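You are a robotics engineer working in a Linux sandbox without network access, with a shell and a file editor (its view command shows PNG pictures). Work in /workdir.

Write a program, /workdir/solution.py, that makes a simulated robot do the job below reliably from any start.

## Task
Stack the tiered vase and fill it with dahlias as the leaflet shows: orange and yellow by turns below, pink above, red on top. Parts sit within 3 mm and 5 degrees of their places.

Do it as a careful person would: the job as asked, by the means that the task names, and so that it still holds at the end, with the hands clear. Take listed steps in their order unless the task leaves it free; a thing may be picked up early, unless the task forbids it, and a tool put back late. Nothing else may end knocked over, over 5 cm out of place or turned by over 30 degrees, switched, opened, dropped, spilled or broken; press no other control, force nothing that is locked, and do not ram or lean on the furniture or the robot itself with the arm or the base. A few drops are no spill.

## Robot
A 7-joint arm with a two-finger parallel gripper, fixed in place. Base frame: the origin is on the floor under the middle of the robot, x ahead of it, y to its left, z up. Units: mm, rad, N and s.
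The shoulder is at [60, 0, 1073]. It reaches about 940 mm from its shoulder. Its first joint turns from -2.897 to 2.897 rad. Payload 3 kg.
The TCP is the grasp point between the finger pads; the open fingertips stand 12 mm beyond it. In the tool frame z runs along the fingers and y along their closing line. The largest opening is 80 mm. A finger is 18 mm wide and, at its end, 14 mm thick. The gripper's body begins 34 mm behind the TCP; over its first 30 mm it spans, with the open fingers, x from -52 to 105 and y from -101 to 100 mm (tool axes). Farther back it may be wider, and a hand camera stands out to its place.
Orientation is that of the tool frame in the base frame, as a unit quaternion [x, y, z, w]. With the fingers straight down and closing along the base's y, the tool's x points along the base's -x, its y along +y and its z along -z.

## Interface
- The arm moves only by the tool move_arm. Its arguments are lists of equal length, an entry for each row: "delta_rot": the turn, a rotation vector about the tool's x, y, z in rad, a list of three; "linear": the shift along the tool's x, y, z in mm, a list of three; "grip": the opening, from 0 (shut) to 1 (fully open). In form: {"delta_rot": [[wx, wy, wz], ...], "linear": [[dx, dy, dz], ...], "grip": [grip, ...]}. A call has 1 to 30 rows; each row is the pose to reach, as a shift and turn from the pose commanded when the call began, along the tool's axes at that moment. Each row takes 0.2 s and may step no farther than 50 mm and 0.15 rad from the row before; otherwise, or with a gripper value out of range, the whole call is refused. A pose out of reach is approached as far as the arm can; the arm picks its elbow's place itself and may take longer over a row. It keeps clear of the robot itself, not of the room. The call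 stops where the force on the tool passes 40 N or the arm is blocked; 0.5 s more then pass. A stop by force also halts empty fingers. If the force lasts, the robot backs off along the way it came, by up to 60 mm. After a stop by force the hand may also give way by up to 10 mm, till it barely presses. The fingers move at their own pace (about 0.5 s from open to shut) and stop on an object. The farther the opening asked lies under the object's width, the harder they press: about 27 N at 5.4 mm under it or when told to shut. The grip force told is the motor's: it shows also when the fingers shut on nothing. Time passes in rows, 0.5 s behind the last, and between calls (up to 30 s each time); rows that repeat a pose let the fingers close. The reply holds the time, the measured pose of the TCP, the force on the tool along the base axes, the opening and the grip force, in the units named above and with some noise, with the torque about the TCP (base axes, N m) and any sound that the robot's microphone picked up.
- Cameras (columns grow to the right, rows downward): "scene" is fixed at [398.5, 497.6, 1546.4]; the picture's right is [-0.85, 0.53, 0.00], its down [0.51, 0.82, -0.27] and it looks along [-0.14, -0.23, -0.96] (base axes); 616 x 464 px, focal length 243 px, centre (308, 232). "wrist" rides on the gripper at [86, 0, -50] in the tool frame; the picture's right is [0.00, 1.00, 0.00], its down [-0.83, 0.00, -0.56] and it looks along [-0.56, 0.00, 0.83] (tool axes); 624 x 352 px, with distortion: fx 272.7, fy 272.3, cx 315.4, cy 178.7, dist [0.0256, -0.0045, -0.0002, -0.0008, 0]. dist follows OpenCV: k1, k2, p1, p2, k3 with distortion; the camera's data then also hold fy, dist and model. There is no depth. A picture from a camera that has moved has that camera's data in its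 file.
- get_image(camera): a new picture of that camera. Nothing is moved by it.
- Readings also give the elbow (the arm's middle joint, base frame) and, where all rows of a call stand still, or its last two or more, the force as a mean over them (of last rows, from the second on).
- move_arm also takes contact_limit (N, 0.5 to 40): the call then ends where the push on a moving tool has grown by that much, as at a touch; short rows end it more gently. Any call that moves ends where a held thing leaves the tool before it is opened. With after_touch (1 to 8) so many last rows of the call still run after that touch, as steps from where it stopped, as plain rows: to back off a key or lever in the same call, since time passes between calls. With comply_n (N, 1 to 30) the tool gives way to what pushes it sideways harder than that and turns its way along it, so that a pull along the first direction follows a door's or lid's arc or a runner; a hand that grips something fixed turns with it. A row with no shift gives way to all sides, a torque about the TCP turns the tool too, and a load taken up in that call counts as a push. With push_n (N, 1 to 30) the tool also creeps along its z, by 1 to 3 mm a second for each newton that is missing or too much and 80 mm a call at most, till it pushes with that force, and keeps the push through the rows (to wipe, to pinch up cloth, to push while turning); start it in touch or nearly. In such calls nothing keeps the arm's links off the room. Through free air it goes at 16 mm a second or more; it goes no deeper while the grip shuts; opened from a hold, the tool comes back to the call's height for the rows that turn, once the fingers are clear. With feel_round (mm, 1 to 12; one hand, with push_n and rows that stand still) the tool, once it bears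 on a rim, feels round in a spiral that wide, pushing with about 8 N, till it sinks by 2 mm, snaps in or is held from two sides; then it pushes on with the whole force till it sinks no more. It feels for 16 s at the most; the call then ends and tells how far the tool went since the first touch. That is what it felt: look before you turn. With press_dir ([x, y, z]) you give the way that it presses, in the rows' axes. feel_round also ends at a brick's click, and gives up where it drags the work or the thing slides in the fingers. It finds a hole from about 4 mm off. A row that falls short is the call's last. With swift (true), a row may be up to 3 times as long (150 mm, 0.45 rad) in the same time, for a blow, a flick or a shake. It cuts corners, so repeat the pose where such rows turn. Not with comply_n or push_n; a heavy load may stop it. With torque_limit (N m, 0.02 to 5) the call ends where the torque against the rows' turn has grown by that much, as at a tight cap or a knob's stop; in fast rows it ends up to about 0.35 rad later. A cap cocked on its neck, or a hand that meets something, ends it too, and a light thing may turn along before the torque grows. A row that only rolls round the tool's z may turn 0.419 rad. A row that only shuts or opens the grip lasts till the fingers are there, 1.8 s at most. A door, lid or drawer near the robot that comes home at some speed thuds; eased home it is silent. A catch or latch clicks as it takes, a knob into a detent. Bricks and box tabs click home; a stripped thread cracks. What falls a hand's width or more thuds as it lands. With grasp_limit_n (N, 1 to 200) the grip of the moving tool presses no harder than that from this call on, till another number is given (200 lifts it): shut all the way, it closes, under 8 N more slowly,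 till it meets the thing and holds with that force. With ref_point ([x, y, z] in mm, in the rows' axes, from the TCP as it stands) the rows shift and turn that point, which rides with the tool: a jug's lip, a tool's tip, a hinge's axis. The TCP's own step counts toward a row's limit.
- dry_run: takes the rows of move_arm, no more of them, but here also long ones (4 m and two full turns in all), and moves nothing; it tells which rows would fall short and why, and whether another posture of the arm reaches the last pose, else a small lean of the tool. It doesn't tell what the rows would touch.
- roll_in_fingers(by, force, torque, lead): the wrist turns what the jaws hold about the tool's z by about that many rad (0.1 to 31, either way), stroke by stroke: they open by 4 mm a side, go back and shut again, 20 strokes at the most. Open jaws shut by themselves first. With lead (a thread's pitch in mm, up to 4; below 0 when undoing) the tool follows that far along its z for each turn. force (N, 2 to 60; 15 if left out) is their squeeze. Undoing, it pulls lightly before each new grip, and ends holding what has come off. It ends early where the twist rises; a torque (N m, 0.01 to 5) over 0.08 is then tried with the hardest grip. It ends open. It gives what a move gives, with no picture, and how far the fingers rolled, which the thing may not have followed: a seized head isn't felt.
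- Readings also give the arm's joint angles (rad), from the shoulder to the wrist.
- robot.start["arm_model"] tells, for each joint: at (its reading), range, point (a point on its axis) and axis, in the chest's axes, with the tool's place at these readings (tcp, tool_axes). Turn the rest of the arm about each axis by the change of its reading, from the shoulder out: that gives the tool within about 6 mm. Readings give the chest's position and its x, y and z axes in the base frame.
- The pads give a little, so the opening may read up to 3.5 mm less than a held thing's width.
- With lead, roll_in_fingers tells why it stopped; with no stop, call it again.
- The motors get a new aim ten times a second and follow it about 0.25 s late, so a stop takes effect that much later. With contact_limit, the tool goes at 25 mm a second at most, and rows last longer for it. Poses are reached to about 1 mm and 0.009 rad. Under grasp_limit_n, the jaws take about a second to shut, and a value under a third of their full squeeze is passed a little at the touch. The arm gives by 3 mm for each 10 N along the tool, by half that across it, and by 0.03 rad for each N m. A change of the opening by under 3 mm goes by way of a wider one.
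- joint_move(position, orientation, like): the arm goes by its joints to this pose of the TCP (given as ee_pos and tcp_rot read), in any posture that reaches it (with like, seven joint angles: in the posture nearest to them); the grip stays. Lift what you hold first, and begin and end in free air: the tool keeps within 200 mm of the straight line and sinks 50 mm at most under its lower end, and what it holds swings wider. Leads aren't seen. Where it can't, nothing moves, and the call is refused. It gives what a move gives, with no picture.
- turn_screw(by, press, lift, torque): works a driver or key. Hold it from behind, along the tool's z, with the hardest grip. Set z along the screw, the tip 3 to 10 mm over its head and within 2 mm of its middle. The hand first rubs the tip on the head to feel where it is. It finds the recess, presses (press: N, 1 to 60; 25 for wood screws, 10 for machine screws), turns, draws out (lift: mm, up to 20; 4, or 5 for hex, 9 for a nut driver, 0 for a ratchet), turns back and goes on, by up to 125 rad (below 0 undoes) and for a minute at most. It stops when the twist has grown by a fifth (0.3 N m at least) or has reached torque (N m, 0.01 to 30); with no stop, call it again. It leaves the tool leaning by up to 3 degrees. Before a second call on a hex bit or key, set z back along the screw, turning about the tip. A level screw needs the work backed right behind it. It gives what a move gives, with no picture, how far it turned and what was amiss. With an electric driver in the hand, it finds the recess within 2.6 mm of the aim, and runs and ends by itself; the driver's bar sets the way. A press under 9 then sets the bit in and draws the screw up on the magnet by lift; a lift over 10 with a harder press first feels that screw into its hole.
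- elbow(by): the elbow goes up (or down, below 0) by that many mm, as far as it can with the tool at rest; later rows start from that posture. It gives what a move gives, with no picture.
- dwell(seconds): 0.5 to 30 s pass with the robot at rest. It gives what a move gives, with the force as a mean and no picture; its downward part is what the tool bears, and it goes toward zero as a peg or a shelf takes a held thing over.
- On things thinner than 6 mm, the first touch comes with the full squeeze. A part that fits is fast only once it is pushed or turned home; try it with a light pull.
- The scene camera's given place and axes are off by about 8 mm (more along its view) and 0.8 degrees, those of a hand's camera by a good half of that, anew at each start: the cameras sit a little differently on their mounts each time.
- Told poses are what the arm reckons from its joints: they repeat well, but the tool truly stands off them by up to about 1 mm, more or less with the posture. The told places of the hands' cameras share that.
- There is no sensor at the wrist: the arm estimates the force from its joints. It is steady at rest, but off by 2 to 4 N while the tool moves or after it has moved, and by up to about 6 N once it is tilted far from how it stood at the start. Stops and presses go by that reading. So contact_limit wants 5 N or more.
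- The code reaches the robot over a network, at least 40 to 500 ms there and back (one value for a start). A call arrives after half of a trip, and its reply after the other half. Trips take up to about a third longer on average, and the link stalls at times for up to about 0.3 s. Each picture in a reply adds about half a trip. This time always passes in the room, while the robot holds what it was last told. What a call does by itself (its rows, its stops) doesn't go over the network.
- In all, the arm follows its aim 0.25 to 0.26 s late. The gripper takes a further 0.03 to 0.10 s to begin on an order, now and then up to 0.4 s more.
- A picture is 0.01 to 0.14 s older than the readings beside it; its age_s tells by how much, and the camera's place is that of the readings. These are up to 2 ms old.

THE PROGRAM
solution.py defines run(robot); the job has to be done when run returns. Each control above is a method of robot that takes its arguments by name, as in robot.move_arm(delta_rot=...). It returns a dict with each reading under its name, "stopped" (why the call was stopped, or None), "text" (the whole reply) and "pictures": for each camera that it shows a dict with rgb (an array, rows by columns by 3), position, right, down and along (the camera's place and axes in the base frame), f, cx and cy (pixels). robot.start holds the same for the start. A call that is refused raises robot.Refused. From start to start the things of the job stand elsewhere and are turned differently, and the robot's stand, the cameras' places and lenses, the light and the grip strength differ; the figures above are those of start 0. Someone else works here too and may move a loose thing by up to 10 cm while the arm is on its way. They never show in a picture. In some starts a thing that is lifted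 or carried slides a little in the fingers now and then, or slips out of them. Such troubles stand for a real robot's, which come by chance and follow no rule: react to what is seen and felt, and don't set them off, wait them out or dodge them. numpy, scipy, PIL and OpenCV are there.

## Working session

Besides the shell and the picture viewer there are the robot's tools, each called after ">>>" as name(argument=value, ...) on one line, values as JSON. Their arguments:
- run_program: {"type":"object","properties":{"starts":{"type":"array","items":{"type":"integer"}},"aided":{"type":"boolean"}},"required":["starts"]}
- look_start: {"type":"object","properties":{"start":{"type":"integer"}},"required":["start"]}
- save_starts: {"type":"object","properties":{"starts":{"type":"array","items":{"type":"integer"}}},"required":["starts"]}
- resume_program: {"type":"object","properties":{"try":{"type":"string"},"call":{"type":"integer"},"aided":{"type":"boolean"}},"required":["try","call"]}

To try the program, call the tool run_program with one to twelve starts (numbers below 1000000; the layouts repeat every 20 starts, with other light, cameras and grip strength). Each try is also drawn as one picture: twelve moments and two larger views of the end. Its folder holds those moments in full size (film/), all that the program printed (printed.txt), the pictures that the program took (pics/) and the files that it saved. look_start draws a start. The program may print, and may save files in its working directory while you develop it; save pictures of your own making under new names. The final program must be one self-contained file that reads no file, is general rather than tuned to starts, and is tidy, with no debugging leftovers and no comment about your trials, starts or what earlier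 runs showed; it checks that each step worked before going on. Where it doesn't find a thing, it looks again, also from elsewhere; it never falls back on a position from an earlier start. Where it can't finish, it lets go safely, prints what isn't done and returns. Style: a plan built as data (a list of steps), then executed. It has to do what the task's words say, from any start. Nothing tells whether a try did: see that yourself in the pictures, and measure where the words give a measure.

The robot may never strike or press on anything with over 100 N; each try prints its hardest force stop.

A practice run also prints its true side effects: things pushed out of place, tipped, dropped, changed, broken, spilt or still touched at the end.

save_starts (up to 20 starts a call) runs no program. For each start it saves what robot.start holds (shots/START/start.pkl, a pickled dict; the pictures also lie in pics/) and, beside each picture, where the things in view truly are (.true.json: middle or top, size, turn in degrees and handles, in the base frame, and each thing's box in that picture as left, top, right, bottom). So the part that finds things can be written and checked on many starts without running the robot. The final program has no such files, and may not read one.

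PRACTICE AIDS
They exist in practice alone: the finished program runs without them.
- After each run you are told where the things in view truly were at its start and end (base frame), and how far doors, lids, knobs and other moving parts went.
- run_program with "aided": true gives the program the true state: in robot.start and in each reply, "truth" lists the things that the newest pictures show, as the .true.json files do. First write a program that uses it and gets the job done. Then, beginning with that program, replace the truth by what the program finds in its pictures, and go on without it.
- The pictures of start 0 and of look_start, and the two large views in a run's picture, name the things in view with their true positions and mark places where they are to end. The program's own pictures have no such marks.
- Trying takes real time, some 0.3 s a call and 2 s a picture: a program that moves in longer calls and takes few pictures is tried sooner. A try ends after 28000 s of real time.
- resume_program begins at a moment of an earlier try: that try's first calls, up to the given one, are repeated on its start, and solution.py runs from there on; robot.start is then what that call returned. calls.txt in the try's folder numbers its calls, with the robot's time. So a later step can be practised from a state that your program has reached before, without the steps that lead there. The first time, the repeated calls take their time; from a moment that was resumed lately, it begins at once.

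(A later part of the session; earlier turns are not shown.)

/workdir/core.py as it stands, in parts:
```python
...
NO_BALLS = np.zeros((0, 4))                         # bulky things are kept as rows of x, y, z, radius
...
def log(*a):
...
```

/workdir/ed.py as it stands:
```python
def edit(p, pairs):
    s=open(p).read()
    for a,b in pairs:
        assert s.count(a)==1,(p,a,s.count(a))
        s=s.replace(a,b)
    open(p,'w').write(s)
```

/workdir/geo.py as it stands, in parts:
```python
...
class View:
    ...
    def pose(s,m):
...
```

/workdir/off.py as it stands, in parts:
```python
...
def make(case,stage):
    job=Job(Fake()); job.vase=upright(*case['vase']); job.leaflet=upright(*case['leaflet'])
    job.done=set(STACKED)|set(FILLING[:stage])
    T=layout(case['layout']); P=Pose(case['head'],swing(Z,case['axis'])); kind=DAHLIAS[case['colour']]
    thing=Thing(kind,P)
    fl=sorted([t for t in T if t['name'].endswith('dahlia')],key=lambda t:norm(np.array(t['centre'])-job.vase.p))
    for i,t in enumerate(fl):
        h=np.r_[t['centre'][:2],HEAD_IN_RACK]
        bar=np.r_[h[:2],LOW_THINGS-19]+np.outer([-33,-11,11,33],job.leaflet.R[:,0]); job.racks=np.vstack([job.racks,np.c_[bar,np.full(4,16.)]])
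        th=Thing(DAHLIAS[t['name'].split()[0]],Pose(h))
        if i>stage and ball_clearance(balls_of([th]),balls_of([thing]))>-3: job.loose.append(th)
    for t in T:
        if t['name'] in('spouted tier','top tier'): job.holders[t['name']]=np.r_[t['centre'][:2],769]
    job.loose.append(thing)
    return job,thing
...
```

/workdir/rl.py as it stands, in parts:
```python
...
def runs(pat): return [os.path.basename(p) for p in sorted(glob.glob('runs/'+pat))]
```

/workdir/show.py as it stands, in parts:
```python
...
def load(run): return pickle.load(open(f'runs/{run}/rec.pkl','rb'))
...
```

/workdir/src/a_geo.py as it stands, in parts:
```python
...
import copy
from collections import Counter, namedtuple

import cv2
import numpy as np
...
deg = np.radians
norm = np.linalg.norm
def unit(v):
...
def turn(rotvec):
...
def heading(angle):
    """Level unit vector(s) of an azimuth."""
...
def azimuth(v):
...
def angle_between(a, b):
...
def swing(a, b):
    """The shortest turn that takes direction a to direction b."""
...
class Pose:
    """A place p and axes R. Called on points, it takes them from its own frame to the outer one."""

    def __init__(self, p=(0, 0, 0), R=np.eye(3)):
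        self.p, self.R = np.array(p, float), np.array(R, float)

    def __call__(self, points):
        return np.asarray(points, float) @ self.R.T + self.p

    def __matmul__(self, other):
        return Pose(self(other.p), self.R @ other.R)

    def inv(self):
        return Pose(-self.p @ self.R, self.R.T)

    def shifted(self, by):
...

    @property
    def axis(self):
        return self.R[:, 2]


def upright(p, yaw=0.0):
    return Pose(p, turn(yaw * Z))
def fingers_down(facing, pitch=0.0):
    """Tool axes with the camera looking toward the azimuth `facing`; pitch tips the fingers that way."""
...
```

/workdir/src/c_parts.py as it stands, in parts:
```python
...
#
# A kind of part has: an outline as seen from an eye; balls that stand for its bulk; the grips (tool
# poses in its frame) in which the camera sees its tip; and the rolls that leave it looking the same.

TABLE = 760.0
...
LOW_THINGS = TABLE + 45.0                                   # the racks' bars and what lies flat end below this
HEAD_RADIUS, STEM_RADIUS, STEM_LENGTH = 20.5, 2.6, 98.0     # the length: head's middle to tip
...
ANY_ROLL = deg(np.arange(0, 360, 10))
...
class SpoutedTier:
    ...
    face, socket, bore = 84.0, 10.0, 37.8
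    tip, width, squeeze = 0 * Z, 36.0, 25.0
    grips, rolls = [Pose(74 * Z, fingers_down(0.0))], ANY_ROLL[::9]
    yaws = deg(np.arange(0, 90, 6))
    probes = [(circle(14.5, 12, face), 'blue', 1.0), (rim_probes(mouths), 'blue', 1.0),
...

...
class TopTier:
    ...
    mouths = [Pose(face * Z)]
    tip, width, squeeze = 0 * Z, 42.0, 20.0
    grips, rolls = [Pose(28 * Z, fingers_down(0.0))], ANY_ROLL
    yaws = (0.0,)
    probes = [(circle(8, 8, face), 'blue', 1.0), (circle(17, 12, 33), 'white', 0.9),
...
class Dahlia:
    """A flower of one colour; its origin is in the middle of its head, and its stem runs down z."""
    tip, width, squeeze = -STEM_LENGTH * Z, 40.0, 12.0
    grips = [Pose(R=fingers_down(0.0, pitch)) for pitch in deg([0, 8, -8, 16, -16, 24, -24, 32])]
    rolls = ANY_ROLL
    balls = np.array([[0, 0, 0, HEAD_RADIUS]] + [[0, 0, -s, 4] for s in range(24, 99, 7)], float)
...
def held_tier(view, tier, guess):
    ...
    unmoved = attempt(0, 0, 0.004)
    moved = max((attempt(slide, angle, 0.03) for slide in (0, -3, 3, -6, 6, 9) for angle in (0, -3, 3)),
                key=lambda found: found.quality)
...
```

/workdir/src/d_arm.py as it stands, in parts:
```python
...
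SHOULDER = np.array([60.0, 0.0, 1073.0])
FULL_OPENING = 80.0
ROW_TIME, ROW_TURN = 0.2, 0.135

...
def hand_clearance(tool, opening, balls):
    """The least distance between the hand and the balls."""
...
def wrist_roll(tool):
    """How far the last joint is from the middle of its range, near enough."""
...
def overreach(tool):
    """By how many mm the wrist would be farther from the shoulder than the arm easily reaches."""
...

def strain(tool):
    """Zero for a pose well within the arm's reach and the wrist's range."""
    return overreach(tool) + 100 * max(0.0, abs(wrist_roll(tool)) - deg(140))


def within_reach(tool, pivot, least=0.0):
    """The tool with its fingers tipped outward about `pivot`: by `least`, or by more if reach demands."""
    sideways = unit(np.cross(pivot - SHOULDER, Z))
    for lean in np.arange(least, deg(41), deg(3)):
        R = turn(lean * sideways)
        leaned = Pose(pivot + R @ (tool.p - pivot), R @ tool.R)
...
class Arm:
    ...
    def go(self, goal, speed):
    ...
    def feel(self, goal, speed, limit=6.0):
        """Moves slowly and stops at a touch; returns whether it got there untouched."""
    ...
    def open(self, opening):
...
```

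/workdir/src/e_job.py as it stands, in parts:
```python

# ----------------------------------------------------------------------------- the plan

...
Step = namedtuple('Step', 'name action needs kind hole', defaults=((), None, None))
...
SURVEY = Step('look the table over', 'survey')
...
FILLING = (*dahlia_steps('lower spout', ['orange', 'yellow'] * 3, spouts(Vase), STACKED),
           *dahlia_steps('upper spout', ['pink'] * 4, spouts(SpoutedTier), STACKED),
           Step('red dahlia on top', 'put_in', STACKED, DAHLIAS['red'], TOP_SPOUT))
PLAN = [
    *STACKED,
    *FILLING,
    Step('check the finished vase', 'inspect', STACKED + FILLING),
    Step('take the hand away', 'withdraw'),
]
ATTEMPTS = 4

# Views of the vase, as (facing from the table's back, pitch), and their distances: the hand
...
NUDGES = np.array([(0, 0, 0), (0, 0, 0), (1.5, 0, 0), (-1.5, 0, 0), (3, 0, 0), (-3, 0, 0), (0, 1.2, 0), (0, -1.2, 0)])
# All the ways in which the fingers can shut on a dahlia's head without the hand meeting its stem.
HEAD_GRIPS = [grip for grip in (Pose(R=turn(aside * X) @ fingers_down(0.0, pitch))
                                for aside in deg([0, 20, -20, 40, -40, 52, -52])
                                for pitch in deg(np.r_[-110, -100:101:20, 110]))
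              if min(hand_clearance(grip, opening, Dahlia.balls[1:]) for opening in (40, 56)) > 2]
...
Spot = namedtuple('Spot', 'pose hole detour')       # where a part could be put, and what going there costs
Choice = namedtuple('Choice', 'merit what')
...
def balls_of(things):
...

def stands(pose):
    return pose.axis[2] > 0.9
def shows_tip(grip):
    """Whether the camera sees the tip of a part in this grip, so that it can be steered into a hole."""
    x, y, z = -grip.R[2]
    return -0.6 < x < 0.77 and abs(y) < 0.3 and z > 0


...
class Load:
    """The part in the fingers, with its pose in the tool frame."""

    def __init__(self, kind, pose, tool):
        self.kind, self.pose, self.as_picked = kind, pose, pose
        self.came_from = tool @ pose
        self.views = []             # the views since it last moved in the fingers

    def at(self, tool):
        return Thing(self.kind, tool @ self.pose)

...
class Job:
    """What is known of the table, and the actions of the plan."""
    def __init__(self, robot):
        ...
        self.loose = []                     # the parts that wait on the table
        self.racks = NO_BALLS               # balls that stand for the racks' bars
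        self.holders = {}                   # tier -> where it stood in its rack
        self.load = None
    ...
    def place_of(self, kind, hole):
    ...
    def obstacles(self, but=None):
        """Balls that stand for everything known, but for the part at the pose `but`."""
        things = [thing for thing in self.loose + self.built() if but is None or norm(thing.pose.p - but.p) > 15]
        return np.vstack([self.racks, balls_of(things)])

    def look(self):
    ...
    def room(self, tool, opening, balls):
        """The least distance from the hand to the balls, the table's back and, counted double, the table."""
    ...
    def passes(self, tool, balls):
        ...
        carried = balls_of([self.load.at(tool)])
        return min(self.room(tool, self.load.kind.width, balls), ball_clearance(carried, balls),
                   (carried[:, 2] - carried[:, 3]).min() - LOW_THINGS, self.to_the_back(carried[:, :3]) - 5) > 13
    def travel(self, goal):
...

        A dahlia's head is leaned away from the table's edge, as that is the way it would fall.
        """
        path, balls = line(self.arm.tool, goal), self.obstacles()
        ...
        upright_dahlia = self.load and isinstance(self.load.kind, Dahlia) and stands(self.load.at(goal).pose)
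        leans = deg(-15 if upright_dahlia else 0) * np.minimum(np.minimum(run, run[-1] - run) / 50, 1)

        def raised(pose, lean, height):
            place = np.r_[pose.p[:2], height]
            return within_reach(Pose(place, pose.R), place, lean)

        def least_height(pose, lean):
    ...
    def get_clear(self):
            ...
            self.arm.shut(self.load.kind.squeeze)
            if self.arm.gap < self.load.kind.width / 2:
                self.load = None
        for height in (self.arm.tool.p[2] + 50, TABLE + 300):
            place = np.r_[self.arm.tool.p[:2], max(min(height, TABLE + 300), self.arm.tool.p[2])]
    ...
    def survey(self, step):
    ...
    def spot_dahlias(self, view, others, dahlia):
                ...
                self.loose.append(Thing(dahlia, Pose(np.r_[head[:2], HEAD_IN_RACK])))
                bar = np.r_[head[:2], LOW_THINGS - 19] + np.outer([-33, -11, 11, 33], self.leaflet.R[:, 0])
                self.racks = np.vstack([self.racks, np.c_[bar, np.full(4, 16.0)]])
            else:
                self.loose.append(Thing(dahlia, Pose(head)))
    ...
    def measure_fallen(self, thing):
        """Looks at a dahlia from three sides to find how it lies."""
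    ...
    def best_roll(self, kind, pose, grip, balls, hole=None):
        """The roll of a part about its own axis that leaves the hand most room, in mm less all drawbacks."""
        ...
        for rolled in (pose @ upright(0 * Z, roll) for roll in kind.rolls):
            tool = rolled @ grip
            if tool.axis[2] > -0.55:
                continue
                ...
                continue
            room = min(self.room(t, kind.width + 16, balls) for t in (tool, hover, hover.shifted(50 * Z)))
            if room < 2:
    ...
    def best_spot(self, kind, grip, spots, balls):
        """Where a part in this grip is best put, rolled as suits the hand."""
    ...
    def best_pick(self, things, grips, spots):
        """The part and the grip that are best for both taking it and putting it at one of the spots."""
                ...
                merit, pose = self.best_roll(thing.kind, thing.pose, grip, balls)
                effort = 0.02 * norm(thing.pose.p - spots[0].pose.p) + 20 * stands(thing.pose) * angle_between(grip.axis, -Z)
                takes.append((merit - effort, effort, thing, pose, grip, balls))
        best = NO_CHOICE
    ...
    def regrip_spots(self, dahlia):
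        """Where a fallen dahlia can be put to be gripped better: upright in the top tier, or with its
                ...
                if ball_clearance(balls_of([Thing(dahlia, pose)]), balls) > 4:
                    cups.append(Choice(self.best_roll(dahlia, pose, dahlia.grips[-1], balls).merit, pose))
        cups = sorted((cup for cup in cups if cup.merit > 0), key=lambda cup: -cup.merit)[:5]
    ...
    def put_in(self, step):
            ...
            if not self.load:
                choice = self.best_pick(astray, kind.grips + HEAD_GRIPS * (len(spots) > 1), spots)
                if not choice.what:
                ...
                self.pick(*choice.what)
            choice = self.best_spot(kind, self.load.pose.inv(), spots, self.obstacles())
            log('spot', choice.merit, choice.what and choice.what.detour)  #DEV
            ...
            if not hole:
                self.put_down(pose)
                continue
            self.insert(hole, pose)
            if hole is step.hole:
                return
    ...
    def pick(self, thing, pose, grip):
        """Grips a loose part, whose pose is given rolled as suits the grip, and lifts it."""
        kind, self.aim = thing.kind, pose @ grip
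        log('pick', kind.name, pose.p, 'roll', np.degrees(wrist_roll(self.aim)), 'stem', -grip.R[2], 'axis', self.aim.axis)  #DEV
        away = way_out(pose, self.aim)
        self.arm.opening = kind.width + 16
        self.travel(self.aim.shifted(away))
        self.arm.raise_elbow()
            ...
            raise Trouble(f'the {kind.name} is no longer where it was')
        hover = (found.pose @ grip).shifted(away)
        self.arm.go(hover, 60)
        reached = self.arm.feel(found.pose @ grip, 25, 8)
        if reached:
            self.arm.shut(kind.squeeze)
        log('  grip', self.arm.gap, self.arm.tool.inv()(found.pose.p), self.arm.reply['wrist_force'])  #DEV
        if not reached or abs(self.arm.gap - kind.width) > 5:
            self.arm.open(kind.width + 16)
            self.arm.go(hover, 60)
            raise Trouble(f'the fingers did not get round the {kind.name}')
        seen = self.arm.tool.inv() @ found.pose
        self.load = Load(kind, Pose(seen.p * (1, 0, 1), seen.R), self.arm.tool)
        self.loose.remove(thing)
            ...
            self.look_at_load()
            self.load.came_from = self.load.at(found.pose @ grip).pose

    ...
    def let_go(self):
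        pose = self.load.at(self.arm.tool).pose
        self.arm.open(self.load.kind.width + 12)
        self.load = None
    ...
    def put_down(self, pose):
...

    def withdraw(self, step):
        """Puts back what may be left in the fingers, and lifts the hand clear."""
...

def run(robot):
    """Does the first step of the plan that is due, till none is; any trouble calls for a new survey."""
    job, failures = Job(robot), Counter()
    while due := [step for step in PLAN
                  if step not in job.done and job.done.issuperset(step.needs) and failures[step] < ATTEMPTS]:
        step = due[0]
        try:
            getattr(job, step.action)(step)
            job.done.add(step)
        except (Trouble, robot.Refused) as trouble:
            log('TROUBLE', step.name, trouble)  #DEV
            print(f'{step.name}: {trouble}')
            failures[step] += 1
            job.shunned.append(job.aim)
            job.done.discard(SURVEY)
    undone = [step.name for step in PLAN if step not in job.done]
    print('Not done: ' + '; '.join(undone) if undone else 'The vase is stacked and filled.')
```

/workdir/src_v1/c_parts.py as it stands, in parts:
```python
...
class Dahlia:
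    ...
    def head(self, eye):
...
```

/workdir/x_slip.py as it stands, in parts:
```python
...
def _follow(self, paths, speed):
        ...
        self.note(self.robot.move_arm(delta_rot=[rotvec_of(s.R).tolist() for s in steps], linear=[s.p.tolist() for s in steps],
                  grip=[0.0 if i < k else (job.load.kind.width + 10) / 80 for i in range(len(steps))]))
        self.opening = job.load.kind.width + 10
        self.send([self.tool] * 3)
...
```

```bash
cd /workdir; python - <<'E'
from ed import edit
edit('src/a_geo.py',[("from collections import Counter, namedtuple\n","from collections import Counter, namedtuple\nfrom itertools import product\n")])
edit('src/c_parts.py',[
("""# A kind of part has: an outline as seen from an eye; balls that stand for its bulk; the grips (tool
# poses in its frame) in which the camera sees its tip; and the rolls that leave it looking the same.
""","""# A kind of part has: an outline as seen from an eye; balls that stand for its bulk; the grips in
# which the camera sees its tip; and the rolls that leave it looking the same.

Grip = namedtuple('Grip', 'tool width')     # the tool's pose in the part's frame, and the gap it leaves
"""),
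("""    tip, width, squeeze = 0 * Z, 36.0, 25.0
    grips, rolls = [Pose(74 * Z, fingers_down(0.0))], ANY_ROLL[::9]
""","""    tip, squeeze = 0 * Z, 25.0
    grips, rolls = [Grip(Pose(74 * Z, fingers_down(0.0)), 36.0)], ANY_ROLL[::9]
"""),
("""    tip, width, squeeze = 0 * Z, 42.0, 20.0
    grips, rolls = [Pose(28 * Z, fingers_down(0.0))], ANY_ROLL
""","""    tip, squeeze = 0 * Z, 20.0
    grips, rolls = [Grip(Pose(28 * Z, fingers_down(0.0)), 42.0)], ANY_ROLL
"""),
("""    tip, width, squeeze = -STEM_LENGTH * Z, 40.0, 12.0
    grips = [Pose(R=fingers_down(0.0, pitch)) for pitch in deg([0, 8, -8, 16, -16, 24, -24, 32])]
""","""    tip, squeeze = -STEM_LENGTH * Z, 12.0
    grips = [Grip(Pose(R=fingers_down(0.0, pitch)), 40.0) for pitch in deg([0, 8, -8, 16, -16, 24, -24, 32, 40])]
"""),
("for slide in (0, -3, 3, -6, 6, 9) for angle","for slide in range(-6, 16, 3) for angle"),
])
edit('src/d_arm.py',[
('''def strain(tool):
    """Zero for a pose well within the arm's reach and the wrist's range."""
    return overreach(tool) + 100 * max(0.0, abs(wrist_roll(tool)) - deg(140))


def within_reach(tool, pivot, least=0.0):
    """The tool with its fingers tipped outward about `pivot`: by `least`, or by more if reach demands."""
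    sideways = unit(np.cross(pivot - SHOULDER, Z))
    for lean in np.arange(least, deg(41), deg(3)):
''','''def wrist_bend(tool):
    """How far the fingers point below the forearm's line, near enough; past zero the wrist flips over."""
    flange = tool(-205 * Z) - SHOULDER
    outward = heading(azimuth(flange))
    slope = np.arctan2(tool.axis[2], tool.axis @ outward)
    wrist = flange - 88 * (np.cos(slope) * Z - np.sin(slope) * outward)
    span = np.clip(norm(wrist), 100, UPPER_ARM + FOREARM - 1)
    droop = np.arccos((span ** 2 + FOREARM ** 2 - UPPER_ARM ** 2) / (2 * FOREARM * span)) + 0.2
    return np.arcsin(unit(wrist)[2]) - droop - slope


def strain(tool):
    """Zero for a pose well within the arm's reach and the wrist's ranges."""
    return (overreach(tool) + 100 * max(0.0, abs(wrist_roll(tool)) - deg(135))
            + 70 * max(0.0, 0.2 - wrist_bend(tool)))


def within_reach(tool, pivot):
    """The tool with its fingers tipped outward about `pivot`, as far as reach demands."""
    sideways = unit(np.cross(pivot - SHOULDER, Z))
    for lean in deg(np.arange(0, 55, 3)):
'''),
("""FULL_OPENING = 80.0
""","""UPPER_ARM, FOREARM, FULL_OPENING = 327.0, 393.0, 80.0
"""),
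])
s=open('src/e_job.py').read()
i=s.index("# All the ways in which the fingers"); j=s.index("# ------",i)
s=s[:i]+"\n\n"+s[j:]
open('src/e_job.py','w').write(s)
edit('src/e_job.py',[
("""    Step('take the hand away', 'withdraw'),
]
ATTEMPTS = 4
""","""]
IN_TURN, ATTEMPTS = 3, 5        # a step that has failed so often waits till the end; is given up
"""),
("""def stands(pose):""",'''def rescue_grips():
    """All ways to take a fallen dahlia: by the head, as deep as the stem allows, or across the stem."""
    def clears(grip, balls):
        return min(hand_clearance(grip.tool, grip.width + extra, balls) for extra in (0, 16)) > 0

    grips = []
    for slant, around in product(range(15, 181, 15), range(0, 360, 30)):
        R = swing(turn(deg(around) * Z) @ turn(deg(slant) * Y) @ Z, -Z)
        on_head = [Grip(Pose(-short * R[:, 2], R), 40.0) for short in (0, 8, 12, 16)]
        on_stem = [Grip(Pose(-down * Z, R), 2 * STEM_RADIUS) for down in (45, 88) if around % 180 == 0]
        grips += [grip for grip in on_head if clears(grip, Dahlia.balls[1:])][:1]
        grips += [grip for grip in on_stem if clears(grip, Dahlia.balls)]
    return grips


def stands(pose):'''),
("""    x, y, z = -grip.R[2]
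    return -0.6 < x < 0.77 and abs(y) < 0.3 and z > 0
""","""    x, y, z = -grip.tool.R[2]
    return -0.6 < x < 0.77 and abs(y) < 0.3 and z > 0 and grip.width > 20
"""),
("""    def __init__(self, kind, pose, tool):
        self.kind, self.pose, self.as_picked = kind, pose, pose
""","""    def __init__(self, kind, width, pose, tool):
        self.kind, self.width, self.pose, self.as_picked = kind, width, pose, pose
"""),
("""    def at(self, tool):
        return Thing""","""    @property
    def grip(self):
        return Grip(self.pose.inv(), self.width)

    def at(self, tool):
        return Thing"""),
("""        self.racks = NO_BALLS               # balls that stand for the racks' bars
""","""        self.slots = []                     # where dahlias stood in the racks' bars
"""),
("""        return np.vstack([self.racks, balls_of(things)])
""","""        bars = [[*(a + part * (b - a)), 13] for a, b in product(self.slots, self.slots) if norm(b - a) < 75
                for part in (0, 0.25, 0.5)]
        return np.vstack([balls_of(things), *bars])
"""),
("self.room(tool, self.load.kind.width, balls)","self.room(tool, self.load.width, balls)"),
("""        A dahlia's head is leaned away from the table's edge, as that is the way it would fall.
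""","""        A dahlia's head is leaned away from the table's edge and the vase, as that is the way it would fall.
"""),
("""        leans = deg(-15 if upright_dahlia else 0) * np.minimum(np.minimum(run, run[-1] - run) / 50, 1)

        def raised(pose, lean, height):
            place = np.r_[pose.p[:2], height]
            return within_reach(Pose(place, pose.R), place, lean)
""","""        leans = np.zeros((len(path), 3))
        if upright_dahlia:
            sides = np.clip([self.leaflet.inv()(pose.p)[0] / 100 for pose in path], -1, 1)
            ways = self.leaflet.R[:, 1] + sides[:, None] * self.leaflet.R[:, 0]
            leans = deg(12) * np.cross(Z, ways) * np.minimum(np.minimum(run, run[-1] - run) / 50, 1)[:, None]

        def raised(pose, lean, height):
            place = np.r_[pose.p[:2], height]
            return within_reach(Pose(place, turn(lean) @ pose.R), place)
"""),
("""            if self.arm.gap < self.load.kind.width / 2:
                self.load = None
""","""            if self.arm.gap < 1.0:
                self.load = None
"""),
("""                bar = np.r_[head[:2], LOW_THINGS - 19] + np.outer([-33, -11, 11, 33], self.leaflet.R[:, 0])
                self.racks = np.vstack([self.racks, np.c_[bar, np.full(4, 16.0)]])
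""","""                slot = np.r_[head[:2], LOW_THINGS - 16]
                self.slots = [other for other in self.slots if norm(other - slot) > 15] + [slot]
"""),
("            tool = rolled @ grip\n","            tool = rolled @ grip.tool\n"),
("self.room(t, kind.width + 16, balls)","self.room(t, grip.width + 16, balls)"),
("""                effort = 0.02 * norm(thing.pose.p - spots[0].pose.p) + 20 * stands(thing.pose) * angle_between(grip.axis, -Z)
""","""                effort = 0.02 * norm(thing.pose.p - spots[0].pose.p) + 0.3 * min(norm(grip.tool.p), 16)
                effort += 20 * stands(thing.pose) * angle_between(grip.tool.axis, -Z)
"""),
("""cups.append(Choice(self.best_roll(dahlia, pose, dahlia.grips[-1], balls).merit, pose))""",
 """merit = max(self.best_roll(dahlia, pose, grip, balls).merit for grip in dahlia.grips[-2:])
                    cups.append(Choice(merit, pose))"""),
("kind.grips + HEAD_GRIPS * (len(spots) > 1), spots)","kind.grips + (rescue_grips() if len(spots) > 1 else []), spots)"),
("self.best_spot(kind, self.load.pose.inv(), spots","self.best_spot(kind, self.load.grip, spots"),
("""                self.put_down(pose)
                continue
""","""                self.put_down(pose)
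                self.measure_fallen(self.loose[-1])
                continue
"""),
("kind, self.aim = thing.kind, pose @ grip\n","kind, self.aim = thing.kind, pose @ grip.tool\n"),
("'stem', -grip.R[2], 'axis', self.aim.axis)","'stem', -grip.tool.R[2], 'at', grip.tool.inv().p, 'axis', self.aim.axis, 'bend', wrist_bend(self.aim))"),
("        self.arm.opening = kind.width + 16\n","        self.arm.opening = grip.width + 16\n"),
("""        hover = (found.pose @ grip).shifted(away)
        self.arm.go(hover, 60)
        reached = self.arm.feel(found.pose @ grip, 25, 8)
""","""        tool = found.pose @ grip.tool
        self.arm.go(tool.shifted(away), 60)
        reached = self.arm.feel(tool, 25, 8)
"""),
("""        if not reached or abs(self.arm.gap - kind.width) > 5:
            self.arm.open(kind.width + 16)
            self.arm.go(hover, 60)
""","""        if not reached or not max(1.0, grip.width - 5) < self.arm.gap < grip.width + 5:
            self.arm.open(grip.width + 16)
            self.arm.go(tool.shifted(away), 60)
"""),
("Load(kind, Pose(seen.p * (1, 0, 1), seen.R), self.arm.tool)","Load(kind, grip.width, Pose(seen.p * (1, 0, 1), seen.R), self.arm.tool)"),
("self.load.at(found.pose @ grip).pose","self.load.at(tool).pose"),
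("if self.arm.gap < self.load.kind.width / 2:\n            raise","if self.arm.gap < self.load.width / 2:\n            raise"),
("self.arm.open(self.load.kind.width + 12)","self.arm.open(self.load.width + 12)"),
("def withdraw(self, step):","def withdraw(self):"),
])
s=open('src/e_job.py').read()
i=s.index('def run(robot):')
s=s[:i]+'''def run(robot):
    """Does the first step of the plan that is due, till none is; any trouble calls for a new survey."""
    job, failures = Job(robot), Counter()

    def attempt(name, action, *arguments):
        try:
            action(*arguments)
        except (Trouble, robot.Refused) as trouble:
            log('TROUBLE', name, trouble)  #DEV
            print(f'{name}: {trouble}')
            return False
        return True

    while due := [step for step in PLAN
                  if step not in job.done and job.done.issuperset(step.needs) and failures[step] < ATTEMPTS]:
        step = min(due, key=lambda step: failures[step] >= IN_TURN)
        if attempt(step.name, getattr(job, step.action), step):
            job.done.add(step)
        else:
            failures[step] += 1
            job.shunned.append(job.aim)
            job.done.discard(SURVEY)
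    undone = [step.name for step in PLAN if step not in job.done]
    if not any(attempt('take the hand away', job.withdraw) for _ in range(ATTEMPTS)):
        undone.append('take the hand away')
    print('Not done: ' + '; '.join(undone) if undone else 'The vase is stacked and filled.')
'''
open('src/e_job.py','w').write(s)
edit('off.py',[("        bar=np.r_[h[:2],LOW_THINGS-19]+np.outer([-33,-11,11,33],job.leaflet.R[:,0]); job.racks=np.vstack([job.racks,np.c_[bar,np.full(4,16.)]])\n","        job.slots.append(np.r_[h[:2],LOW_THINGS-16])\n")])
edit('x_slip.py',[("(job.load.kind.width + 10) / 80","(job.load.width + 10) / 80"),("self.opening = job.load.kind.width + 10","self.opening = job.load.width + 10")])
E
python build.py dev
cat > t31.py <<'E'
from off import *
import sys
G=rescue_grips(); print(len(G),Counter(round(norm(g.tool.p)) for g in G))
ok=0
for c in cases:
    job,th=make(c,int(sys.argv[1]))
    L=job.leaflet.inv(); s=f"{c['tag']:7s} head {L(th.pose.p).round(0)} stem {(L.R@-th.pose.axis).round(1)}"
    step=FILLING[int(sys.argv[1])]; t0=time.time()
    spots=[Spot(job.place_of(th.kind,step.hole),step.hole,0)]+job.regrip_spots(th.kind)
    ch=job.best_pick([th],th.kind.grips+G,spots)
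    if ch.what:
        ok+=1; _,pose,g=ch.what; tool=pose@g.tool; sp=job.best_spot(th.kind,g,spots,job.obstacles(but=th.pose))
        s+=f' merit {ch.merit:.0f} at {norm(g.tool.p):.0f} detour {sp.what.detour} pitch {np.degrees(angle_between(tool.axis,-Z)):.0f} bend {wrist_bend(tool):.2f} room {job.room(tool,g.width+16,job.obstacles(but=th.pose)):.0f}'
    else: s+=' takes %d'%sum(job.best_roll(th.kind,th.pose,g,job.obstacles(but=th.pose)).merit>-99 for g in G)
    print(s,'spots',len(spots),f'{time.time()-t0:.1f}s')
print(ok,len(cases))
E
python t31.py 4
cat > t34.py <<'E'
from rl import *
X_=[]
for name in runs('016*')+runs('017*'):
    st,calls=load(name)
    for nm,kw,rp in calls:
        if 'joint angles' in rp:
            T=Pose(rp['ee_pos'],Rotation.from_quat(rp['tcp_rot']).as_matrix()); q=rp['joint angles']
            X_.append((wrist_bend(T),q[5]*np.cos(q[4]),q[4],q[2]))
X_=np.array(X_)
for lo in np.arange(-0.8,1.6,0.2):
    m=(X_[:,0]>=lo)&(X_[:,0]<lo+0.2)
    if m.any(): print('%.1f'%lo,m.sum(),'err',(X_[m,1]-X_[m,0]).mean().round(2),(X_[m,1]-X_[m,0]).std().round(2),'max q5',np.abs(X_[m,2]).max())
E
python t34.py
```

```text
dev 1411 lines
85 Counter({0: 65, 8: 8, 12: 6, 16: 6})
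0/75    head [-171.  -21.   20.] stem [ 1.   0.1 -0.2] merit -8 at 12 detour 14 pitch 8 bend 0.47 room 10 spots 7 0.9s
0/95    head [-146. -187.   21.] stem [-0.2  1.  -0.1] merit -3 at 12 detour 14 pitch 9 bend 0.13 room 12 spots 7 1.0s
0/115   head [ 131. -107.   24.] stem [-0.3  0.9 -0.2] merit -12 at 16 detour 14 pitch 22 bend 1.38 room 3 spots 7 0.8s
0/157   head [162. -86.  23.] stem [-0.9  0.3 -0.2] merit 6 at 0 detour 6 pitch 38 bend 1.20 room 14 spots 7 0.8s
0/177   head [120. -42.  18.] stem [-1.  -0.2 -0.2] takes 0 spots 7 1.2s
0/197   head [163. -31.  19.] stem [0.4 0.1 0.9] takes 0 spots 7 0.7s
0/217   head [-77. -24.  18.] stem [ 0.9  0.4 -0.2] takes 0 spots 7 1.5s
0/237   head [-102. -135.   21.] stem [-0.7  0.6  0.5] takes 0 spots 7 1.0s
1/75    head [262. -76.  18.] stem [0.6 0.8 0. ] merit -8 at 0 detour 14 pitch 1 bend 0.94 room 9 spots 7 1.0s
1/96    head [-219.  -56.   23.] stem [ 0.9  0.4 -0. ] merit -4 at 0 detour 14 pitch 15 bend 0.11 room 10 spots 7 1.0s
1/156   head [ 98. -87.  22.] stem [0.1 1.  0.1] takes 0 spots 7 1.0s
1/176   head [229.  63.  20.] stem [ 0.5 -0.9 -0.1] takes 0 spots 7 0.9s
1/217   head [ -92. -279.   19.] stem [-1.   0.1 -0.2] merit -2 at 12 detour 14 pitch 5 bend 0.31 room 6 spots 7 1.1s
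1/237   head [-110. -249.   19.] stem [ 0.9 -0.3  0. ] merit -6 at 16 detour 14 pitch 2 bend 0.30 room 5 spots 7 0.8s
16/116  head [ -74. -250.   21.] stem [0.8 0.4 0.4] takes 0 spots 7 1.1s
16/136  head [-236. -121.   28.] stem [-0.  -0.5  0.9] takes 2 spots 6 0.9s
16/157  head [ 258. -203.   27.] stem [ 0.3 -0.4  0.8] takes 1 spots 6 0.7s
16/177  head [ 102. -140.   19.] stem [-0.4  0.9  0. ] takes 0 spots 7 1.3s
16/217  head [ -45. -258.   21.] stem [0.6 0.7 0.4] takes 0 spots 7 0.9s
16/217  head [ -84. -272.   21.] stem [ 0.8 -0.6 -0.1] merit -6 at 16 detour 14 pitch 10 bend 0.09 room 11 spots 7 0.9s
16/237  head [-110.  -47.   19.] stem [ 0.9 -0.3  0.1] takes 0 spots 7 1.2s
2/75    head [ -15. -234.   18.] stem [ 0.1 -1.   0. ] takes 0 spots 4 1.3s
2/157   head [114. -26.  15.] stem [0.9 0.3 0.1] takes 0 spots 4 1.3s
2/177   head [111. -68.  25.] stem [-0.9  0.3 -0.2] takes 0 spots 4 1.4s
2/197   head [ 116. -264.   17.] stem [ 0.4 -0.9 -0.2] merit -3 at 0 detour 14 pitch 6 bend 0.53 room 5 spots 4 1.3s
2/237   head [-115. -149.   23.] stem [-0.1  0.5  0.9] takes 0 spots 3 0.7s
2/237   head [-358.  126.   24.] stem [-0.1  1.  -0.1] merit -14 at 0 detour 14 pitch 28 bend 0.48 room 7 spots 4 0.8s
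7/211   head [-100.  -24.   18.] stem [ 1.  -0.1  0.1] takes 0 spots 5 1.3s
8/93    head [-147. -289.   18.] stem [0.1 0.9 0.5] takes 5 spots 6 0.9s
8/306   head [380. -23.  19.] stem [0.1 1.  0. ] takes 0 spots 7 0.9s
8/450   head [150. -79.  19.] stem [ 1.  -0.1 -0.1] merit -20 at 0 detour 14 pitch 25 bend 0.69 room 5 spots 7 0.9s
12 31
-0.8 3 err 0.2 0.0 max q5 2.41
-0.2 10 err 0.11 0.05 max q5 1.541
-0.0 34 err 0.01 0.02 max q5 1.18
0.2 53 err -0.01 0.06 max q5 1.491
0.4 206 err -0.01 0.02 max q5 1.381
0.6 416 err -0.01 0.01 max q5 1.213
0.8 335 err -0.02 0.02 max q5 0.74
1.0 371 err -0.02 0.02 max q5 0.696
1.2 198 err -0.03 0.04 max q5 0.874
1.4 119 err -0.05 0.06 max q5 0.848
1.6 41 err -0.06 0.06 max q5 0.667
```

```bash
cd /workdir && ls && wc -l src/*.py
```

```text
build.py
core.py
dr.py
ed.py
ex1.py
ex2.py
ex3.py
ex4.py
fitmid.py
fitvase.py
geo.py
lib0.py
mkcases.py
mkcore.py
mont.py
off.py
pics
rl.py
runs
shots
show.py
solution.py
src
src_v1
st.py
start0
stat1.py
t1.py
t10.py
t11.py
t12.py
t13.py
t14.py
t15.py
t16.py
t17.py
t18.py
t19.py
t2.py
t20.py
t21.py
t22.py
t23.py
t24.py
t25.py
t26.py
t27.py
t28.py
t29.py
t3.py
t30.py
t31.py
t32.py
t33.py
t34.py
t4.py
t5.py
t6.py
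t7.py
t8.py
t9.py
tmp
x_drop.py
x_drop2.py
x_slip.py
   92 src/a_geo.py
  243 src/b_see.py
  283 src/c_parts.py
  183 src/d_arm.py
  635 src/e_job.py
   33 src/z_dev.py
 1469 total
```

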